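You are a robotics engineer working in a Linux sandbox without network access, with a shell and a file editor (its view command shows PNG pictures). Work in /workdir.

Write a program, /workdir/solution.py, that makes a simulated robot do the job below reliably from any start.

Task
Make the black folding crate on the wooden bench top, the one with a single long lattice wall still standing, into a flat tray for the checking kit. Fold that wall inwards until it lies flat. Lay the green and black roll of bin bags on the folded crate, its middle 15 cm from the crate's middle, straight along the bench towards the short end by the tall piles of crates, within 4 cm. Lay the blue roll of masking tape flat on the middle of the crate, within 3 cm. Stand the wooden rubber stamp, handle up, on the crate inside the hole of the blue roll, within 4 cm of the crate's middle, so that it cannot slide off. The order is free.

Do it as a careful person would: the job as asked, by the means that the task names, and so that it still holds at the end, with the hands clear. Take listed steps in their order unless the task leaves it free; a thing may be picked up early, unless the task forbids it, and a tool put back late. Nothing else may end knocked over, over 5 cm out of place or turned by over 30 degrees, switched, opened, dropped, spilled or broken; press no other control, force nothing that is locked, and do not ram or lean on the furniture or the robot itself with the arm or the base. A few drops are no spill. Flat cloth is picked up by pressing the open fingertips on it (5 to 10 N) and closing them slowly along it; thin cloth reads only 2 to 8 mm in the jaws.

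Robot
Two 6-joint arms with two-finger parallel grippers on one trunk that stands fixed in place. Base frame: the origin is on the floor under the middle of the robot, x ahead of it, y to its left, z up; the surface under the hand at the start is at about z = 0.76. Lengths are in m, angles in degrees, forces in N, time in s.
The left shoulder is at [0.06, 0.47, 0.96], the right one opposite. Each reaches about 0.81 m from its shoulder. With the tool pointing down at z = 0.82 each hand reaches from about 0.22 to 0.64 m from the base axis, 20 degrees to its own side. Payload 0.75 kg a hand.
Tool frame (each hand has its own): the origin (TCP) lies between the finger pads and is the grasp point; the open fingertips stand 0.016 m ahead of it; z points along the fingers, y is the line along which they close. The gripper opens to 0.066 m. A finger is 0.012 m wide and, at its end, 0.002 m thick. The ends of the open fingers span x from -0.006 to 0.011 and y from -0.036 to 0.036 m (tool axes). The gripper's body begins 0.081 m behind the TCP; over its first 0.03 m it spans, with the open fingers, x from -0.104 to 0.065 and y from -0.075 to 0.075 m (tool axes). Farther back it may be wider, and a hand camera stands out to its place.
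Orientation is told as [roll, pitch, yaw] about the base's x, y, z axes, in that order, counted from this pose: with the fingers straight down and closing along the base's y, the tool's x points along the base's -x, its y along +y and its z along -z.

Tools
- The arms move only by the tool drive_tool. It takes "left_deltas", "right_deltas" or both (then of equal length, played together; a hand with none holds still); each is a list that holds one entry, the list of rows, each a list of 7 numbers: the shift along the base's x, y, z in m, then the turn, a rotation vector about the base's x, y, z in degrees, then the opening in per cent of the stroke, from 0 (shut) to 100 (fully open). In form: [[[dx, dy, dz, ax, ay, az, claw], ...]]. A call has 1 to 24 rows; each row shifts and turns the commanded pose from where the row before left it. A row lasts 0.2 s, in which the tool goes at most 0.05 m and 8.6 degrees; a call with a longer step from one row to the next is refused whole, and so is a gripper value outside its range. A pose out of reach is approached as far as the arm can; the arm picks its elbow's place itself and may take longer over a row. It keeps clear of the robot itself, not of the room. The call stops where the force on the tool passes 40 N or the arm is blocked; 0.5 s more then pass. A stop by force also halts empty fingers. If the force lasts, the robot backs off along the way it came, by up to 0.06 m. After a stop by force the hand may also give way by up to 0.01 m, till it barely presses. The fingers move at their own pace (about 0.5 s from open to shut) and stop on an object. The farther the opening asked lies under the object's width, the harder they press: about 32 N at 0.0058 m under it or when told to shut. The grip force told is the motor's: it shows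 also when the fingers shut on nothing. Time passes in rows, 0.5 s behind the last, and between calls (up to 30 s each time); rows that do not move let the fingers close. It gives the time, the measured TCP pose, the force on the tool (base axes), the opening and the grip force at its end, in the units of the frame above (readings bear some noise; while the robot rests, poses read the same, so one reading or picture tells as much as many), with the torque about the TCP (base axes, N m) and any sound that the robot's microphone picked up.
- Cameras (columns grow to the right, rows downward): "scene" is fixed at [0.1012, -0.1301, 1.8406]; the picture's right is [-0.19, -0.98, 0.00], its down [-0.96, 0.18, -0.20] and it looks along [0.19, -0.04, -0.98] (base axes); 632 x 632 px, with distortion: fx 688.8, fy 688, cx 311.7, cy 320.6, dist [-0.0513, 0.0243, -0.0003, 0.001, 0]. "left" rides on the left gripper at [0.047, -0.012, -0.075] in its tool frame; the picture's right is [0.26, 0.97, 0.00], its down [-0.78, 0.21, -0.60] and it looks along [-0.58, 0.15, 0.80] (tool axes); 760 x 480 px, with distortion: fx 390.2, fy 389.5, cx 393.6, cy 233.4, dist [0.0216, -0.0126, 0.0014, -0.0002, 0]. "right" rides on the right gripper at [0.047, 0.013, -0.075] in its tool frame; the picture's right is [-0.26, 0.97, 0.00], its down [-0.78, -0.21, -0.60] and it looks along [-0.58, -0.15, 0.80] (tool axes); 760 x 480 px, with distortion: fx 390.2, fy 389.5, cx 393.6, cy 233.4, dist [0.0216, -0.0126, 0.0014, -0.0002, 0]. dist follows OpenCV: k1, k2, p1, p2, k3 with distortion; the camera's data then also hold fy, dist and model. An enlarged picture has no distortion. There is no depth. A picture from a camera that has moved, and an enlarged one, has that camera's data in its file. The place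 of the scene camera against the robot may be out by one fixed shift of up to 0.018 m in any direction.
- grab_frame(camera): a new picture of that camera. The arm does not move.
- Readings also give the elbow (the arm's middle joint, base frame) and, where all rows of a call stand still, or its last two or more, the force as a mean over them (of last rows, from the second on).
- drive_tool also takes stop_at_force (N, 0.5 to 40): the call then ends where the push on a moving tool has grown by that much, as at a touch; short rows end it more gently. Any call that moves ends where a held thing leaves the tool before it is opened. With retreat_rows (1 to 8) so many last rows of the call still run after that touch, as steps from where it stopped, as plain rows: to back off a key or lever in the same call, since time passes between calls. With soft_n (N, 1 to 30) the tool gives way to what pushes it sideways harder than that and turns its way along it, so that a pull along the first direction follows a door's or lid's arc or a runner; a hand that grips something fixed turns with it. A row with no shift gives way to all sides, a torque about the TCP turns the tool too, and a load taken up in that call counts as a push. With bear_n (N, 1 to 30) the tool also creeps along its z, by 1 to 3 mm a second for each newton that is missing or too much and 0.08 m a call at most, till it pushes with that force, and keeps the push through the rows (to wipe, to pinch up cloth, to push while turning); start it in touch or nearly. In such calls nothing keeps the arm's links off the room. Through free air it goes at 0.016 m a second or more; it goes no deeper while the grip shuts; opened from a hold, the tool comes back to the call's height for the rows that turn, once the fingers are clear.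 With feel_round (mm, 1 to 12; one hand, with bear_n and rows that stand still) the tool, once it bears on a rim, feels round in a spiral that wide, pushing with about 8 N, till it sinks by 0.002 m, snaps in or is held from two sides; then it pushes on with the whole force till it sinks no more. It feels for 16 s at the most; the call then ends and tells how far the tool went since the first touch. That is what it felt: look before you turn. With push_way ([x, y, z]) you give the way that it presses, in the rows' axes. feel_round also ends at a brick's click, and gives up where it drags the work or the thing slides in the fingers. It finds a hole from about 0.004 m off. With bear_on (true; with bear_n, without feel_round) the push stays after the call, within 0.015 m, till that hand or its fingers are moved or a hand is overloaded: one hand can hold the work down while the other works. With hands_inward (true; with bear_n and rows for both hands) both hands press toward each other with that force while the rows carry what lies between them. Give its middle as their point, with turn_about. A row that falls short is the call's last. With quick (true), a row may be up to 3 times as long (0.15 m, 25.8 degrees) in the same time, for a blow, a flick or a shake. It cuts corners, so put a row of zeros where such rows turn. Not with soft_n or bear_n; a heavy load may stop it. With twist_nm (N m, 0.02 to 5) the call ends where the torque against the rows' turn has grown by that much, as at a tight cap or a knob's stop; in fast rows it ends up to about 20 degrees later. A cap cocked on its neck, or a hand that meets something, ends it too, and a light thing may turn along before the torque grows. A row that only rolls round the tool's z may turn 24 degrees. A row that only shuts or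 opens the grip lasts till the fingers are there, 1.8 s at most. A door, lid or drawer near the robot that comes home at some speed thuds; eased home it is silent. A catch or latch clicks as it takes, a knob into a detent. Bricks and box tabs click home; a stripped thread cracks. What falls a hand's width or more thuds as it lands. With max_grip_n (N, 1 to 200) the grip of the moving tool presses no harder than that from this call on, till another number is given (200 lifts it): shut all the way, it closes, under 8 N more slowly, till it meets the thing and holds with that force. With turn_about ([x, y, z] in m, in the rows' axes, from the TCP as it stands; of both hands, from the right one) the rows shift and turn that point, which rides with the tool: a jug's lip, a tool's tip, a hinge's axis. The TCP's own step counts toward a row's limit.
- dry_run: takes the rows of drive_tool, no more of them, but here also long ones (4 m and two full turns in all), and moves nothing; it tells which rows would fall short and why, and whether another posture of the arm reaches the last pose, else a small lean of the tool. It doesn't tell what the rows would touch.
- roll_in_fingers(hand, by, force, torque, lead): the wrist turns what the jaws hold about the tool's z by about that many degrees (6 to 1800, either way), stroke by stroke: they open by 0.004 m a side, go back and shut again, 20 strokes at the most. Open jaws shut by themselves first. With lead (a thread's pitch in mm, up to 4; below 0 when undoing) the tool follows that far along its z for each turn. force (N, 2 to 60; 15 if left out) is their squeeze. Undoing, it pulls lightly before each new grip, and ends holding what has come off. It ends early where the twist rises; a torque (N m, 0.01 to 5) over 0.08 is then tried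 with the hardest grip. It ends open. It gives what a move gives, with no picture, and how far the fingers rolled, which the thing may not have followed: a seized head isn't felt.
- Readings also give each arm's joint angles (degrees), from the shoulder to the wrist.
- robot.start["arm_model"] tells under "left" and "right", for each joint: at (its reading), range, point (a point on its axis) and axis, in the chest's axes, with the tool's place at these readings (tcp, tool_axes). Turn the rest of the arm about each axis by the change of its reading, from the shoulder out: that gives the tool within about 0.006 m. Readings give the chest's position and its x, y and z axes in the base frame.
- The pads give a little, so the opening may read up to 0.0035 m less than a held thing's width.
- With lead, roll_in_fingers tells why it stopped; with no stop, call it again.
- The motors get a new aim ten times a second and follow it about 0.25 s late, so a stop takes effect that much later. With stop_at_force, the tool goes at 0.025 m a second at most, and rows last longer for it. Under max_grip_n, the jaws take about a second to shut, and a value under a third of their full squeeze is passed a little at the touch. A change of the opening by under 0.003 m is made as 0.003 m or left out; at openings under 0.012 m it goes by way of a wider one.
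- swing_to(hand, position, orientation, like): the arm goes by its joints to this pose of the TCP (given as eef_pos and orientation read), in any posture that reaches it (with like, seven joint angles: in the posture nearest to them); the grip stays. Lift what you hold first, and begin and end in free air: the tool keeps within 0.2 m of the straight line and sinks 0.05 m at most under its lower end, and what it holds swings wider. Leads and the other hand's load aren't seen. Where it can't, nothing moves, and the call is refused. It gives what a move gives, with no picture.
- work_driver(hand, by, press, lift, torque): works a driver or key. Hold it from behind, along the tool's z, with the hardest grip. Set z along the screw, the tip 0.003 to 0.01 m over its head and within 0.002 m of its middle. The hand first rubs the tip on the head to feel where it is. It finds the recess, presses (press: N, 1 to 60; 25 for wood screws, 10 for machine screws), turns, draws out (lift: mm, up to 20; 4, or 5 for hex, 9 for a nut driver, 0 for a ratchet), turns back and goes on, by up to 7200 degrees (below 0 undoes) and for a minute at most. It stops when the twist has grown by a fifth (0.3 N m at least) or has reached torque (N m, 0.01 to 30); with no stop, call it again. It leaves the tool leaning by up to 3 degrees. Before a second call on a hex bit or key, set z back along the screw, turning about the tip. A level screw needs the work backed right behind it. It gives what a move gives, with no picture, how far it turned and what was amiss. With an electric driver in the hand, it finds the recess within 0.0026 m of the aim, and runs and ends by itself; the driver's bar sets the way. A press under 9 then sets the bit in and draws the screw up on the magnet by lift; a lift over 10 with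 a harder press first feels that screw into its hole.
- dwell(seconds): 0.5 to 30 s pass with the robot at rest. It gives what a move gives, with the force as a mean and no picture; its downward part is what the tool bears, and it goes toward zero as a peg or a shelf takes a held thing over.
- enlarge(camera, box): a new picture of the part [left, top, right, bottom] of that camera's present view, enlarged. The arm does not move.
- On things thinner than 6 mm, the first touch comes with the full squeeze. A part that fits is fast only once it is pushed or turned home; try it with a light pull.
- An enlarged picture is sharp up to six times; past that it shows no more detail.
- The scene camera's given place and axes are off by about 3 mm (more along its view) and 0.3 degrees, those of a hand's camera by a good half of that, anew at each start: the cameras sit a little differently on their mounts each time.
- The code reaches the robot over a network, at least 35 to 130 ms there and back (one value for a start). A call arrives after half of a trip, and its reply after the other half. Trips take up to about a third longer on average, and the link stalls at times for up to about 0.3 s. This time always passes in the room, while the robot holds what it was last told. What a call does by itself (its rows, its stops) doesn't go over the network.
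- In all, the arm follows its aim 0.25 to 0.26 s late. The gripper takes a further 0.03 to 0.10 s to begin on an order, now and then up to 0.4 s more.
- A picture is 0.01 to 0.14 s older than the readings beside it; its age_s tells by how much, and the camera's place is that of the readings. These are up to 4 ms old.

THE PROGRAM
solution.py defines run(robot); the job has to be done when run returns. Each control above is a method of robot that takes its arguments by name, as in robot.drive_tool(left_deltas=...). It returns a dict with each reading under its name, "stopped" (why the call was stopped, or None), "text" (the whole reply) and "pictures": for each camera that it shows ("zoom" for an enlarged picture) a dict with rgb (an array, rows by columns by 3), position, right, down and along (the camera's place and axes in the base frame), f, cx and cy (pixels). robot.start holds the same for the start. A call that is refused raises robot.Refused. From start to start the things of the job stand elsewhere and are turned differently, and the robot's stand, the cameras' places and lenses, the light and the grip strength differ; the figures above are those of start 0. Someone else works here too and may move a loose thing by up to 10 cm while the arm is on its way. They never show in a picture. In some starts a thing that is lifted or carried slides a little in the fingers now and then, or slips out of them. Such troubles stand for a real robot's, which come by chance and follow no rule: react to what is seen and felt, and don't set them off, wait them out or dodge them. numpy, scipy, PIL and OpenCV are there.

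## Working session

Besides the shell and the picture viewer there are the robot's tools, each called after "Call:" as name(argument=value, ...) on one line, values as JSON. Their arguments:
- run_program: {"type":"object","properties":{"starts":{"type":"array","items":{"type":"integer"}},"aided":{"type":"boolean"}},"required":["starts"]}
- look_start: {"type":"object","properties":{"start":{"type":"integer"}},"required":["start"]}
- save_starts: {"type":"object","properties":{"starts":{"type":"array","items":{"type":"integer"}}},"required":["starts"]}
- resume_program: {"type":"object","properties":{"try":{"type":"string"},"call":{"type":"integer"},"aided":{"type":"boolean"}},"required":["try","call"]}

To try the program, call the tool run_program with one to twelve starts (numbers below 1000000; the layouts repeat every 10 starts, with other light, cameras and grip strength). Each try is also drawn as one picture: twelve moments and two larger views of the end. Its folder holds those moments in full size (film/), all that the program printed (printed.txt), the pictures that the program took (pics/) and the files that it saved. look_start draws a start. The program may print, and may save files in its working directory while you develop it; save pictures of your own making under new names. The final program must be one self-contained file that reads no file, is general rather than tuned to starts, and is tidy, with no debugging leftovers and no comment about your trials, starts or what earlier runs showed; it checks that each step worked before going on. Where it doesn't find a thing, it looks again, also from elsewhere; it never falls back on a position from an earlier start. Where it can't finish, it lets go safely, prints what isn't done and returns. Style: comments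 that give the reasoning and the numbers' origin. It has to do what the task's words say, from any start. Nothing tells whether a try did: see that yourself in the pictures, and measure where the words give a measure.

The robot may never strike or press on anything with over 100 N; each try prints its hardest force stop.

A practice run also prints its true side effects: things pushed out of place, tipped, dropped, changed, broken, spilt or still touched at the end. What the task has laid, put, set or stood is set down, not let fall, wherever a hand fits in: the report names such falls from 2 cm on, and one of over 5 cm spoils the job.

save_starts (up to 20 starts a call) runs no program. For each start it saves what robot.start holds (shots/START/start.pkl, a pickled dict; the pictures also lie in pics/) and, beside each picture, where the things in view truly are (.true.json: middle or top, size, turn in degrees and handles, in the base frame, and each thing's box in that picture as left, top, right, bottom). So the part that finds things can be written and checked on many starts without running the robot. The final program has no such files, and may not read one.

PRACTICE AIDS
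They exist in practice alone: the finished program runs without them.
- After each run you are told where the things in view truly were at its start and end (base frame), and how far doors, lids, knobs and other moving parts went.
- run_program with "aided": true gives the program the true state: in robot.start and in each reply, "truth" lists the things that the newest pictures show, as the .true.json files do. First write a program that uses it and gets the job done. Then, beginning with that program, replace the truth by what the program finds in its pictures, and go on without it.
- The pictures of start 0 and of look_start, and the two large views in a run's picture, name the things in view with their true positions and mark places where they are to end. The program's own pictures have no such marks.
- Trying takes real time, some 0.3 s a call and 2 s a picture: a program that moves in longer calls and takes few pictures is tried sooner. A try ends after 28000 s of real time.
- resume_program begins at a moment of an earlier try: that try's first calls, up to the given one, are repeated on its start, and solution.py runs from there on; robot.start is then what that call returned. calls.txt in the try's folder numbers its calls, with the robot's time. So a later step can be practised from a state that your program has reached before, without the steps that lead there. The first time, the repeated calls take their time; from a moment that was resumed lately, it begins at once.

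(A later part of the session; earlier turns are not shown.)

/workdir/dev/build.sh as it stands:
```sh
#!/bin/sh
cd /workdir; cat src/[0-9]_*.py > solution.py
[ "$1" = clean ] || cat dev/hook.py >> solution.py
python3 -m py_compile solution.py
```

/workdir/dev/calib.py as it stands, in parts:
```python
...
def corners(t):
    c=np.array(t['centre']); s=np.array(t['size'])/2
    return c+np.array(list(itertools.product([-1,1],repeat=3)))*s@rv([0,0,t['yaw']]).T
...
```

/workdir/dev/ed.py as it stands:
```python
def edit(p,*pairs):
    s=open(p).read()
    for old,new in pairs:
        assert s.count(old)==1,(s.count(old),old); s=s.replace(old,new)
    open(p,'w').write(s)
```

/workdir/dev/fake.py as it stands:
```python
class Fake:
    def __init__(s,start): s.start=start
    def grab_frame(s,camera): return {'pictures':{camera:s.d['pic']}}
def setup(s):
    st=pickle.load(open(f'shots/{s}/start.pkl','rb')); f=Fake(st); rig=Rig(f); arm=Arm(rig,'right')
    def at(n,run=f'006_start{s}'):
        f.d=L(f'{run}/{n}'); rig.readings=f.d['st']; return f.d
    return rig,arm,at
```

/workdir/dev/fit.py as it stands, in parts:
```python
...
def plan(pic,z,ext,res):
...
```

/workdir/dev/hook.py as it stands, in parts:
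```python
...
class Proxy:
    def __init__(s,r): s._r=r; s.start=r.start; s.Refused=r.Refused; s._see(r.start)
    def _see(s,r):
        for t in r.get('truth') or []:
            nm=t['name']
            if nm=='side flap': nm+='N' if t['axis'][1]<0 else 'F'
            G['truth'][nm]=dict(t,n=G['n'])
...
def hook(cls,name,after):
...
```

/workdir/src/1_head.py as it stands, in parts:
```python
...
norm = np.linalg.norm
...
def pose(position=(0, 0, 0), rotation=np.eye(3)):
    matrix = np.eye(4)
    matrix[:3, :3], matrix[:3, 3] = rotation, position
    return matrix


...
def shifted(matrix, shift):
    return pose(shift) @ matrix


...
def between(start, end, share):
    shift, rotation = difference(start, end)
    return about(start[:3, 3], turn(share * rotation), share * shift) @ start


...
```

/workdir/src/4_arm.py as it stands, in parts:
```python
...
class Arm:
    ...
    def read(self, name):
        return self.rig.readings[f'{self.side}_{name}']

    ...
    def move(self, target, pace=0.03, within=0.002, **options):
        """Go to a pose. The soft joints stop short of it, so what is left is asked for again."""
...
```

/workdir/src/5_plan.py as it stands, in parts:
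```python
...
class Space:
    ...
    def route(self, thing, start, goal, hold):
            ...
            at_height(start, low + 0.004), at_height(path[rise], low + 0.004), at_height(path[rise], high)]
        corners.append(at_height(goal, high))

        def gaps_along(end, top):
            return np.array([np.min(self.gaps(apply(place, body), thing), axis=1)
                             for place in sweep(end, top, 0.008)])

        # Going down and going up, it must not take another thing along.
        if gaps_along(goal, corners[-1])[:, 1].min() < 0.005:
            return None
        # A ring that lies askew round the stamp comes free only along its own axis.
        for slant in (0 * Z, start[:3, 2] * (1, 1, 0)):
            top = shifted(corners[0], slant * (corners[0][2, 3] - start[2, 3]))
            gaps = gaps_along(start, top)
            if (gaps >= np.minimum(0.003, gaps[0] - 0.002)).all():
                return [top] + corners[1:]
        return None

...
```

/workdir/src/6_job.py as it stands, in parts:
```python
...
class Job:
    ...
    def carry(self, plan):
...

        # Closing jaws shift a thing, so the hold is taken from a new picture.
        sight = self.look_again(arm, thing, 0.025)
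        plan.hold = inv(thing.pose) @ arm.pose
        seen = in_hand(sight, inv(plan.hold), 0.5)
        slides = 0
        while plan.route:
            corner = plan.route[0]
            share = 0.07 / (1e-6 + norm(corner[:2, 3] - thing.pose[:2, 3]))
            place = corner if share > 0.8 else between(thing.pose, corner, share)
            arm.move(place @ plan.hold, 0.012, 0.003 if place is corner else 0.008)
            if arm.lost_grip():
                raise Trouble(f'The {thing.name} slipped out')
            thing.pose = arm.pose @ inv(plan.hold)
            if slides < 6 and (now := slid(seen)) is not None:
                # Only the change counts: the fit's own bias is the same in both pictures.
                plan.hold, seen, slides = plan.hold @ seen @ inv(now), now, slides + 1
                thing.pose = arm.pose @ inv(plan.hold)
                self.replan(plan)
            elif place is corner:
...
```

Call:
run_program(starts=[31,30,47], aided=true)

```text
start 31: the program ran to its end; ended at 308 s after 214 calls; force stops 0; side effects: tape was dropped, not set down; masking tape was let fall 6 cm into its place; picture: runs/018_start31/film.png
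truly, at the start (base frame, m): side flap middle [0.239, -0.164, 0.858], turned to 90.0 degrees (shut 0.0, open 90.0); roll of bin bags middle [0.544, -0.345, 0.829], turned 0.0 degrees; folding crate middle [0.424, -0.164, 0.782], turned -90.0 degrees; masking tape middle [0.529, -0.014, 0.814], turned -90.0 degrees; rubber stamp middle [0.544, -0.164, 0.841], turned -90.0 degrees; end flap middle [0.424, 0.039, 0.777], turned to -0.0 degrees (shut 0.0, open 90.0); release bar middle [0.424, -0.022, 0.779], slid to -0.0 (shut 0.0, open 0.007); side flap middle [0.529, -0.164, 0.794], turned to -0.0 degrees (shut 0.0, open 90.0); end flap middle [0.424, -0.368, 0.777], turned to -0.0 degrees (shut 0.0, open 90.0); release bar middle [0.424, -0.306, 0.779], slid to -0.0 (shut 0.0, open 0.007); red tape scrap middle [0.562, 0.172, 0.765], its own corners [[0.589, 0.2, 0.774], [0.526, 0.154, 0.76], [0.535, 0.141, 0.76], [0.596, 0.193, 0.761]], 97% lying open; clamshell lid middle [0.78, 0.06, 1.026], turned to 180.0 degrees (shut 0.0, open 180.0); clamshell lid middle [0.78, 0.06, 1.02], turned to 180.0 degrees (shut 0.0, open 180.0); clamshell lid middle [0.78, 0.06, 1.031], turned to 180.0 degrees (shut 0.0, open 180.0); clamshell lid middle [0.78, 0.06, 1.037], turned to 180.0 degrees (shut 0.0, open 180.0); clamshell lid middle [0.78, 0.06, 1.043], turned to 180.0 degrees (shut 0.0, open 180.0)
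truly, at the end (base frame, m): side flap middle [0.319, -0.164, 0.794], turned to -0.0 degrees (shut 0.0, open 90.0); roll of bin bags middle [0.428, -0.31, 0.829], turned 0.0 degrees; folding crate middle [0.424, -0.164, 0.782], turned -90.0 degrees; masking tape middle [0.425, -0.16, 0.814], turned -110.0 degrees; rubber stamp middle [0.424, -0.162, 0.807], turned -90.0 degrees; marker pen middle [0.4, 0.5, 0.769], turned 0.0 degrees; scrap tub middle [0.35, 0.815, 0.825], turned -88.0 degrees; end flap middle [0.424, -0.368, 0.777], turned to -0.0 degrees (shut 0.0, open 90.0); release bar middle [0.424, -0.306, 0.779], slid to -0.0 (shut 0.0, open 0.007)
truly, parts that move: side flap turns from 0 (shut) to 90 (open) degrees: 90 at the start, -0 to 90 on the way, -0 at the end; end flap turns from 0 (shut) to 90 (open) degrees: -0 at the start, -0 to -0 on the way, -0 at the end; release bar slides from 0 (shut) to 7 (open) mm: -0 at the start, -0 to -0 on the way, -0 at the end; side flap turns from 0 (shut) to 90 (open) degrees: -0 at the start, -0 to -0 on the way, -0 at the end; end flap turns from 0 (shut) to 90 (open) degrees: -0 at the start, -0 to -0 on the way, -0 at the end; clamshell lid turns from 0 (shut) to 180 (open) degrees: 180 at the start, 180 to 180 on the way, 180 at the end; clamshell lid turns from 0 (shut) to 180 (open) degrees: 180 at the start, 180 to 180 on the way, 180 at the end; clamshell lid turns from 0 (shut) to 180 (open) degrees: 180 at the start, 180 to 180 on the way, 180 at the end
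sabotage.
The wall lies flat and the kit is in place.

start 30: the program ran to its end; ended at 330 s after 216 calls; force stops 0; side effects: none; picture: runs/018_start30/film.png
truly, at the start (base frame, m): side flap middle [0.247, -0.145, 0.858], turned to 90.0 degrees (shut 0.0, open 90.0); roll of bin bags middle [0.552, -0.326, 0.829], turned 0.0 degrees; folding crate middle [0.432, -0.145, 0.782], turned -90.0 degrees; masking tape middle [0.537, 0.005, 0.814], turned -90.0 degrees; rubber stamp middle [0.552, -0.145, 0.841], turned -90.0 degrees; release bar middle [0.432, -0.003, 0.779], slid to -0.0 (shut 0.0, open 0.007); end flap middle [0.432, 0.058, 0.777], turned to -0.0 degrees (shut 0.0, open 90.0); side flap middle [0.537, -0.145, 0.794], turned to -0.0 degrees (shut 0.0, open 90.0); release bar middle [0.432, -0.287, 0.779], slid to -0.0 (shut 0.0, open 0.007); end flap middle [0.432, -0.348, 0.777], turned to -0.0 degrees (shut 0.0, open 90.0); red tape scrap middle [0.562, 0.222, 0.765], its own corners [[0.589, 0.25, 0.774], [0.526, 0.204, 0.76], [0.535, 0.191, 0.76], [0.596, 0.243, 0.761]], 97% lying open
truly, at the end (base frame, m): side flap middle [0.329, -0.143, 0.794], turned to -0.0 degrees (shut 0.0, open 90.0); roll of bin bags middle [0.438, -0.295, 0.829], turned 0.0 degrees; folding crate middle [0.434, -0.143, 0.782], turned -90.0 degrees; masking tape middle [0.427, -0.143, 0.814], turned -103.0 degrees; rubber stamp middle [0.433, -0.142, 0.807], turned -88.0 degrees; end flap middle [0.434, -0.347, 0.777], turned to -0.0 degrees (shut 0.0, open 90.0); release bar middle [0.434, -0.285, 0.779], slid to -0.0 (shut 0.0, open 0.007)
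truly, parts that move: side flap turns from 0 (shut) to 90 (open) degrees: 90 at the start, 90 to 90 on the way, 90 at the end; release bar slides from 0 (shut) to 7 (open) mm: -0 at the start, -0 to -0 on the way, -0 at the end; end flap turns from 0 (shut) to 90 (open) degrees: -0 at the start, -0 to -0 on the way, -0 at the end; side flap turns from 0 (shut) to 90 (open) degrees: -0 at the start, -0 to -0 on the way, -0 at the end; end flap turns from 0 (shut) to 90 (open) degrees: -0 at the start, -0 to -0 on the way, -0 at the end; side flap turns from 0 (shut) to 90 (open) degrees: 90 at the start, -0 to 90 on the way, -0 at the end; end flap turns from 0 (shut) to 90 (open) degrees: -0 at the start, -0 to -0 on the way, -0 at the end; labelled clamshell lid turns from 0 (shut) to 180 (open) degrees: 180.6 at the start, 180.6 to 180.6 on the way, 180.6 at the end
sabotage.
The wall lies flat and the kit is in place.

start 47: the program ran to its end; ended at 314 s after 210 calls; force stops 0; side effects: none; picture: runs/018_start47/film.png
truly, at the start (base frame, m): side flap middle [0.241, -0.127, 0.858], turned to 90.0 degrees (shut 0.0, open 90.0); roll of bin bags middle [0.546, -0.308, 0.829], turned 0.0 degrees; folding crate middle [0.426, -0.127, 0.782], turned -90.0 degrees; masking tape middle [0.531, 0.023, 0.814], turned -90.0 degrees; rubber stamp middle [0.546, -0.127, 0.841], turned -90.0 degrees; release bar middle [0.426, 0.015, 0.779], slid to -0.0 (shut 0.0, open 0.007); end flap middle [0.426, 0.076, 0.777], turned to -0.0 degrees (shut 0.0, open 90.0); release bar middle [0.426, -0.269, 0.779], slid to -0.0 (shut 0.0, open 0.007); end flap middle [0.426, -0.331, 0.777], turned to -0.0 degrees (shut 0.0, open 90.0); side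 flap middle [0.531, -0.127, 0.794], turned to -0.0 degrees (shut 0.0, open 90.0); red tape scrap middle [0.562, 0.222, 0.765], its own corners [[0.589, 0.25, 0.774], [0.526, 0.204, 0.76], [0.535, 0.191, 0.76], [0.596, 0.243, 0.761]], 97% lying open
truly, at the end (base frame, m): side flap middle [0.318, -0.128, 0.794], turned to -0.0 degrees (shut 0.0, open 90.0); roll of bin bags middle [0.425, -0.276, 0.829], turned 0.0 degrees; folding crate middle [0.423, -0.128, 0.782], turned -90.0 degrees; masking tape middle [0.419, -0.125, 0.814], turned -103.0 degrees; rubber stamp middle [0.422, -0.125, 0.807], turned -86.0 degrees; marker pen middle [0.4, 0.55, 0.769], turned 0.0 degrees; end flap middle [0.422, -0.331, 0.777], turned to -0.0 degrees (shut 0.0, open 90.0)
truly, parts that move: side flap turns from 0 (shut) to 90 (open) degrees: 90 at the start, 90 to 90 on the way, 90 at the end; release bar slides from 0 (shut) to 7 (open) mm: -0 at the start, -0 to -0 on the way, -0 at the end; end flap turns from 0 (shut) to 90 (open) degrees: -0 at the start, -0 to -0 on the way, -0 at the end; end flap turns from 0 (shut) to 90 (open) degrees: -0 at the start, -0 to -0 on the way, -0 at the end; side flap turns from 0 (shut) to 90 (open) degrees: -0 at the start, -0 to -0 on the way, -0 at the end; side flap turns from 0 (shut) to 90 (open) degrees: 90 at the start, -0 to 90 on the way, -0 at the end; end flap turns from 0 (shut) to 90 (open) degrees: -0 at the start, -0 to -0 on the way, -0 at the end; labelled clamshell lid turns from 0 (shut) to 180 (open) degrees: 180.6 at the start, 180.6 to 180.6 on the way, 180.6 at the end
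sabotage.
The wall lies flat and the kit is in place.
```

```bash
cd /workdir && tail -4 solution.py | cut -c1-150 && for r in 018_start31 018_start30 018_start47; do echo == $r; sed -n '/SABOTAGE/,$p' runs/$r/log.txt | grep -v '^    #\|bags.* OK$\|stamp.* OK$\|slots\|done' | head -10 | cut -c1-140 | sed 's/roll of bin //; s/rubber //; s/masking //'; done
```

```text
        G['sab']=list(SAB.get(int(np.argmin(norm(np.array(cs)-c[:2],axis=1))),[]))
    try: _run(Proxy(robot))
    except Exception: log(traceback.format_exc()); raise
SAB={1:[(2,0.003,0.003,0.13,(0,0,0))],0:[(2,0.04,0.005,0.115,(0,0,0))],7:[(2,-0.035,0.02,0.115,(0,0,0))]}
== 018_start31
  SABOTAGE tape 0.003 0.003 0.13 (0, 0, 0)
#133 t=201 survey cpu 5 crate (416 -165 768|-0 -0 0) wall_up False moved [0. 0. 0.] -0.0
    tape (-12 -2 55|0 -0 -0) 0.00 true(-10 -1 54|yaw -84 tilt 0) 
  plan cpu 2.2 tape ('right', 'take', '(-52 22 63|0 -0 60)', 'd 0.457', 'goal', '(-105 80 55|0 0 0)', 'put', '(-146 104 63|0 0 60)',
#165 t=241 survey cpu 2 crate (416 -165 768|-0 -0 0) wall_up False moved [0. 0. 0.] -0.0
    tape (-105 81 55|0 0 0) 0.00 true(-104 81 54|yaw -99 tilt 0) 
  plan cpu 5.4 tape ('right', 'take', '(-71 48 64|6 -13 45)', 'd 0.417', 'goal', '(-1 2 55|0 0 -15)', 'put', '(22 -39 64|4 -14 30)',
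#212 t=300 survey cpu 6 crate (416 -165 768|-0 -0 0) wall_up False moved [0. 0. 0.] -0.0
    tape (-1 3 55|0 -0 0) 0.00 true(1 4 54|yaw -110 tilt 0) OK
== 018_start30
  SABOTAGE tape 0.04 0.005 0.115 (0, 0, 0)
#143 t=221 survey cpu 5 crate (425 -137 764|0 0 0) wall_up False moved [2. 2. 0.] -0.0
    tape (15 2 55|-0 -0 -1) 0.00 true(15 2 54|yaw -82 tilt 0) 
  plan cpu 1.7 tape ('right', 'take', '(48 -31 64|3 -7 44)', 'd 0.497', 'goal', '(-105 80 55|0 0 0)', 'put', '(-72 47 64|3 -7 45)', 
#171 t=261 survey cpu 2 crate (425 -137 764|0 0 0) wall_up False moved [2. 2. 0.] -0.0
    tape (-106 80 55|0 0 -1) 0.00 true(-105 80 54|yaw -81 tilt 0) 
  plan cpu 5.3 tape ('right', 'take', '(-73 47 64|5 -13 44)', 'd 0.438', 'goal', '(-3 2 55|0 0 -15)', 'put', '(21 -39 64|4 -14 30)',
#214 t=322 survey cpu 7 crate (425 -137 764|0 0 0) wall_up False moved [2. 2. 0.] -0.0
    tape (-8 0 55|0 -0 1) 0.00 true(-7 0 54|yaw -103 tilt 0) OK
== 018_start47
  SABOTAGE tape -0.035 0.02 0.115 (0, 0, 0)
#137 t=209 survey cpu 5 crate (425 -116 765|0 -0 -0) wall_up False moved [-3. -1.  0.] -0.0
    tape (-11 -3 55|0 -0 -1) 0.00 true(-11 -2 54|yaw -76 tilt 0) 
  plan cpu 2.2 tape ('right', 'take', '(-56 9 64|-0 -0 74)', 'd 0.467', 'goal', '(-105 80 55|0 0 0)', 'put', '(-150 92 63|0 0 75)', 
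#169 t=251 survey cpu 2 crate (425 -116 765|0 -0 -0) wall_up False moved [-3. -1.  0.] -0.0
    tape (-104 80 55|0 0 2) 0.00 true(-104 81 54|yaw -90 tilt 0) 
  plan cpu 5.6 tape ('right', 'take', '(-70 48 65|6 -13 46)', 'd 0.441', 'goal', '(-2 3 55|0 0 -15)', 'put', '(22 -37 64|4 -14 30)',
#208 t=305 survey cpu 6 crate (425 -116 765|0 -0 -0) wall_up False moved [-3. -1.  0.] -0.0
    tape (-4 2 55|0 -0 1) 0.00 true(-4 3 54|yaw -103 tilt 0) OK
```

```bash
cd /workdir && cp /tmp/6_job_before.py src/6_job.py && python3 - <<'E'
exec(open('dev/ed.py').read())
edit('src/5_plan.py',
('''        if gaps_along(goal, corners[-1])[:, 1].min() < 0.005:
            return None
''','''        if gaps_along(goal, corners[-1])[:, 1].min() < 0.005:
            return None
        # The fine aiming takes seconds, so it is done from no more than 4 cm up.
        if high > goal[2, 3] + 0.045:
            corners.append(shifted(goal, 0.04 * Z))
'''))
edit('src/6_job.py',
('''            share = 0.07 / (1e-6 + norm(corner[:2, 3] - thing.pose[:2, 3]))
            place = corner if share > 0.8 else between(thing.pose, corner, share)
            arm.move(place @ plan.hold, 0.012, 0.003 if place is corner else 0.008)
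''','''            # A look every 7 cm; only the changes of height have to be exact.
            distance = norm(corner[:2, 3] - thing.pose[:2, 3])
            place = corner if distance < 0.09 else between(thing.pose, corner, 0.07 / distance)
            arm.move(place @ plan.hold, 0.012, 0.003 if distance < 0.012 else 0.008)
'''))
E
grep -n "unlaid" src/6_job.py; sed -n '/def route/,/def way/p' src/5_plan.py; OMP_NUM_THREADS=1 timeout 500 python3 dev/t8.py 6 moved gaplying gaplean tapetilt tapeover wedged rolled
```

```text
16:        self.unlaid = set()     # things that left the hand without being set down
229:        if thing.pose is None or thing in self.unlaid or tilt(thing.pose) > (20 if thing is self.bags else 6):
283:        self.unlaid.clear()
439:            self.unlaid.add(plan.thing)
442:                self.unlaid.remove(plan.thing)
    def route(self, thing, start, goal, hold):
        """Poses that take a held thing to just over its goal, as low as will pass; or None.

        The thing stays low so that a slip does it no harm, and rises only
        where something is in its way.
        """
        body = thing.points[::5]
        hand = apply(hold, hand_points(thing.width))

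        def free(place):
            # A thing may well lie close to the neighbouring crates; it just must not meet them.
            load, fingers = self.gaps(apply(place, body), thing, 0.018), self.gaps(apply(place, hand), thing)
            return min(load[0].min() - 0.014, load[1].min() - 0.016, np.min(fingers) - 0.008) >= 0

        def at_height(place, height):
            return shifted(place, (height - place[2, 3]) * Z)

        path = sweep(start, goal, 0.016)
        heights = [next((height for height in np.arange(place[2, 3], 0.25, 0.004)
                         if free(at_height(place, height))), None) for place in path]
        if None in heights:
            return None
        low, high = max(heights[:2]), max(heights)
        rise = next((k - 1 for k, height in enumerate(heights) if height > low + 0.008), 0)
        corners = [at_height(start, high)] if rise == 0 else [
            at_height(start, low + 0.004), at_height(path[rise], low + 0.004), at_height(path[rise], high)]
        corners.append(at_height(goal, high))

        def gaps_along(end, top):
            return np.array([np.min(self.gaps(apply(place, body), thing), axis=1)
                             for place in sweep(end, top, 0.008)])

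        # Going down and going up, it must not take another thing along.
        if gaps_along(goal, corners[-1])[:, 1].min() < 0.005:
            return None
        # The fine aiming takes seconds, so it is done from no more than 4 cm up.
        if high > goal[2, 3] + 0.045:
            corners.append(shifted(goal, 0.04 * Z))
        # A ring that lies askew round the stamp comes free only along its own axis.
        for slant in (0 * Z, start[:3, 2] * (1, 1, 0)):
            top = shifted(corners[0], slant * (corners[0][2, 3] - start[2, 3]))
            gaps = gaps_along(start, top)
            if (gaps >= np.minimum(0.003, gaps[0] - 0.002)).all():
                return [top] + corners[1:]
        return None

    def way(self, arm, target, opening):
moved solved 6 / 6 moves [1, 2, 1, 2, 1, 1] max cpu 13
gaplying solved 6 / 6 moves [3, 3, 2, 2, 3, 3] max cpu 13
gaplean solved 6 / 6 moves [2, 2, 2, 2, 2, 2] max cpu 6
tapetilt solved 6 / 6 moves [1, 1, 1, 1, 1, 1] max cpu 9
tapeover solved 6 / 6 moves [3, 3, 3, 3, 3, 3] max cpu 17
wedged solved 6 / 6 moves [1, 1, 1, 1, 1, 1] max cpu 12
rolled solved 6 / 6 moves [3, 3, 3, 3, 3, 3] max cpu 46
```

```bash
cd /workdir && sh dev/build.sh && grep -n 'SABOTAGE' -A2 runs/017_start30/log.txt | cut -c1-100; sed -n '128,142p' runs/017_start30/calls.txt | cut -c1-140
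```

```text
55:  SABOTAGE masking tape 0.04 0.005 0.115 (0, 0, 0)
56-  #132 back_off done
57-  #138 slots (-53 2 170|-0 -0 0) [31, 53, 62, 66, 38] [0.9 0.7 1.  0.8 0.8] [-0.3  0.9 -1.   1.1 
128 204.8 s drive_tool
129 205.7 s drive_tool
130 206.5 s drive_tool
131 207.5 s drive_tool
132 209.4 s drive_tool
133 213.5 s drive_tool
134 214.5 s drive_tool
135 214.6 s enlarge
136 224.2 s drive_tool
137 225.0 s drive_tool
138 225.2 s grab_frame
139 256.2 s drive_tool
140 260.2 s drive_tool
141 261.2 s drive_tool
142 261.4 s enlarge
```

Call:
resume_program(try="runs/017_start30", call=134, aided=true)

```text
start 30: the program crashed; ended at 215 s after 0 calls; force stops 0; side effects: tape doesn't lie flat; masking tape was let fall 4 cm into its place; picture: runs/019_start30/film.png
truly, at the start (base frame, m): side flap middle [0.247, -0.145, 0.858], turned to 90.0 degrees (shut 0.0, open 90.0); roll of bin bags middle [0.552, -0.326, 0.829], turned 0.0 degrees; folding crate middle [0.432, -0.145, 0.782], turned -90.0 degrees; masking tape middle [0.537, 0.005, 0.814], turned -90.0 degrees; rubber stamp middle [0.552, -0.145, 0.841], turned -90.0 degrees; release bar middle [0.432, -0.003, 0.779], slid to -0.0 (shut 0.0, open 0.007); end flap middle [0.432, 0.058, 0.777], turned to -0.0 degrees (shut 0.0, open 90.0); side flap middle [0.537, -0.145, 0.794], turned to -0.0 degrees (shut 0.0, open 90.0); release bar middle [0.432, -0.287, 0.779], slid to -0.0 (shut 0.0, open 0.007); end flap middle [0.432, -0.348, 0.777], turned to -0.0 degrees (shut 0.0, open 90.0); red tape scrap middle [0.562, 0.222, 0.765], its own corners [[0.589, 0.25, 0.774], [0.526, 0.204, 0.76], [0.535, 0.191, 0.76], [0.596, 0.243, 0.761]], 97% lying open
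truly, at the end (base frame, m): side flap middle [0.329, -0.143, 0.794], turned to -0.0 degrees (shut 0.0, open 90.0); roll of bin bags middle [0.437, -0.292, 0.829], turned 0.0 degrees; folding crate middle [0.434, -0.143, 0.782], turned -90.0 degrees; masking tape middle [0.457, -0.138, 0.811], turned -81.0 degrees; rubber stamp middle [0.435, -0.14, 0.807], turned -89.0 degrees; end flap middle [0.434, -0.347, 0.777], turned to -0.0 degrees (shut 0.0, open 90.0); release bar middle [0.434, -0.285, 0.779], slid to -0.0 (shut 0.0, open 0.007)
truly, parts that move: side flap turns from 0 (shut) to 90 (open) degrees: 90 at the start, 90 to 90 on the way, 90 at the end; release bar slides from 0 (shut) to 7 (open) mm: -0 at the start, -0 to -0 on the way, -0 at the end; end flap turns from 0 (shut) to 90 (open) degrees: -0 at the start, -0 to -0 on the way, -0 at the end; side flap turns from 0 (shut) to 90 (open) degrees: -0 at the start, -0 to -0 on the way, -0 at the end; end flap turns from 0 (shut) to 90 (open) degrees: -0 at the start, -0 to -0 on the way, -0 at the end; side flap turns from 0 (shut) to 90 (open) degrees: 90 at the start, -0 to 90 on the way, -0 at the end; end flap turns from 0 (shut) to 90 (open) degrees: -0 at the start, -0 to -0 on the way, -0 at the end; labelled clamshell lid turns from 0 (shut) to 180 (open) degrees: 180.6 at the start, 180.6 to 180.6 on the way, 180.6 at the end
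Traceback (most recent call last):
  File "solution.py", line 1491, in run
    try: _run(Proxy(robot))
         ~~~~^^^^^^^^^^^^^^
  File "solution.py", line 1386, in run
    job = Job(robot)
  File "solution.py", line 1461, in _i
    def _i(s,r): _init(s,r); G['job']=s
                 ~~~~~^^^^^
  File "solution.py", line 947, in __init__
    self.arms = [Arm(self.rig, 'right'), Arm(self.rig, 'left')]
                 ~~~^^^^^^^^^^^^^^^^^^^
  File "solution.py", line 627, in __init__
    self.mount = inv(self.read_pose()) @ View(rig.robot.start['pictures'][side]).pose
                                              ~~~~~~~~~~~~~~~~~~~~~~~~~~~^^^^^^
KeyError: 'right'
```

```bash
cd /workdir && python3 - <<'E'
exec(open('dev/ed.py').read())
edit('dev/hook.py',
('''s.Refused=r.Refused; s._see(r.start)
''','''s.Refused=r.Refused; s._see(r.start); s._fill()
    def _fill(s):
        s.start=dict(s.start); p=s.start['pictures']=dict(s.start.get('pictures') or {})
        for c in('scene','left','right'):
            if c not in p: p[c]=s._r.grab_frame(camera=c)['pictures'][c]
'''))
E
sh dev/build.sh
```

```text
(no output)
```

Call:
resume_program(try="runs/017_start30", call=134, aided=true)

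```text
start 30: the program ran to its end; ended at 330 s after 68 calls; force stops 0; side effects: none; picture: runs/020_start30/film.png
truly, at the start (base frame, m): side flap middle [0.247, -0.145, 0.858], turned to 90.0 degrees (shut 0.0, open 90.0); roll of bin bags middle [0.552, -0.326, 0.829], turned 0.0 degrees; folding crate middle [0.432, -0.145, 0.782], turned -90.0 degrees; masking tape middle [0.537, 0.005, 0.814], turned -90.0 degrees; rubber stamp middle [0.552, -0.145, 0.841], turned -90.0 degrees; release bar middle [0.432, -0.003, 0.779], slid to -0.0 (shut 0.0, open 0.007); end flap middle [0.432, 0.058, 0.777], turned to -0.0 degrees (shut 0.0, open 90.0); side flap middle [0.537, -0.145, 0.794], turned to -0.0 degrees (shut 0.0, open 90.0); release bar middle [0.432, -0.287, 0.779], slid to -0.0 (shut 0.0, open 0.007); end flap middle [0.432, -0.348, 0.777], turned to -0.0 degrees (shut 0.0, open 90.0); red tape scrap middle [0.562, 0.222, 0.765], its own corners [[0.589, 0.25, 0.774], [0.526, 0.204, 0.76], [0.535, 0.191, 0.76], [0.596, 0.243, 0.761]], 97% lying open
truly, at the end (base frame, m): side flap middle [0.328, -0.143, 0.794], turned to -0.0 degrees (shut 0.0, open 90.0); roll of bin bags middle [0.436, -0.292, 0.829], turned 0.0 degrees; folding crate middle [0.433, -0.143, 0.782], turned -90.0 degrees; masking tape middle [0.437, -0.138, 0.814], turned -111.0 degrees; rubber stamp middle [0.433, -0.14, 0.807], turned -89.0 degrees; marker pen middle [0.4, 0.55, 0.769], turned 0.0 degrees; scrap tub middle [0.35, 0.865, 0.825], turned -88.0 degrees; end flap middle [0.433, -0.347, 0.777], turned to -0.0 degrees (shut 0.0, open 90.0)
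truly, parts that move: side flap turns from 0 (shut) to 90 (open) degrees: 90 at the start, 90 to 90 on the way, 90 at the end; release bar slides from 0 (shut) to 7 (open) mm: -0 at the start, -0 to -0 on the way, -0 at the end; end flap turns from 0 (shut) to 90 (open) degrees: -0 at the start, -0 to -0 on the way, -0 at the end; side flap turns from 0 (shut) to 90 (open) degrees: -0 at the start, -0 to -0 on the way, -0 at the end; end flap turns from 0 (shut) to 90 (open) degrees: -0 at the start, -0 to -0 on the way, -0 at the end; side flap turns from 0 (shut) to 90 (open) degrees: -0 at the start, -0 to -0 on the way, -0 at the end; end flap turns from 0 (shut) to 90 (open) degrees: -0 at the start, -0 to -0 on the way, -0 at the end; side flap turns from 0 (shut) to 90 (open) degrees: -0 at the start, -0 to -0 on the way, -0 at the end
The wall lies flat and the kit is in place.
```

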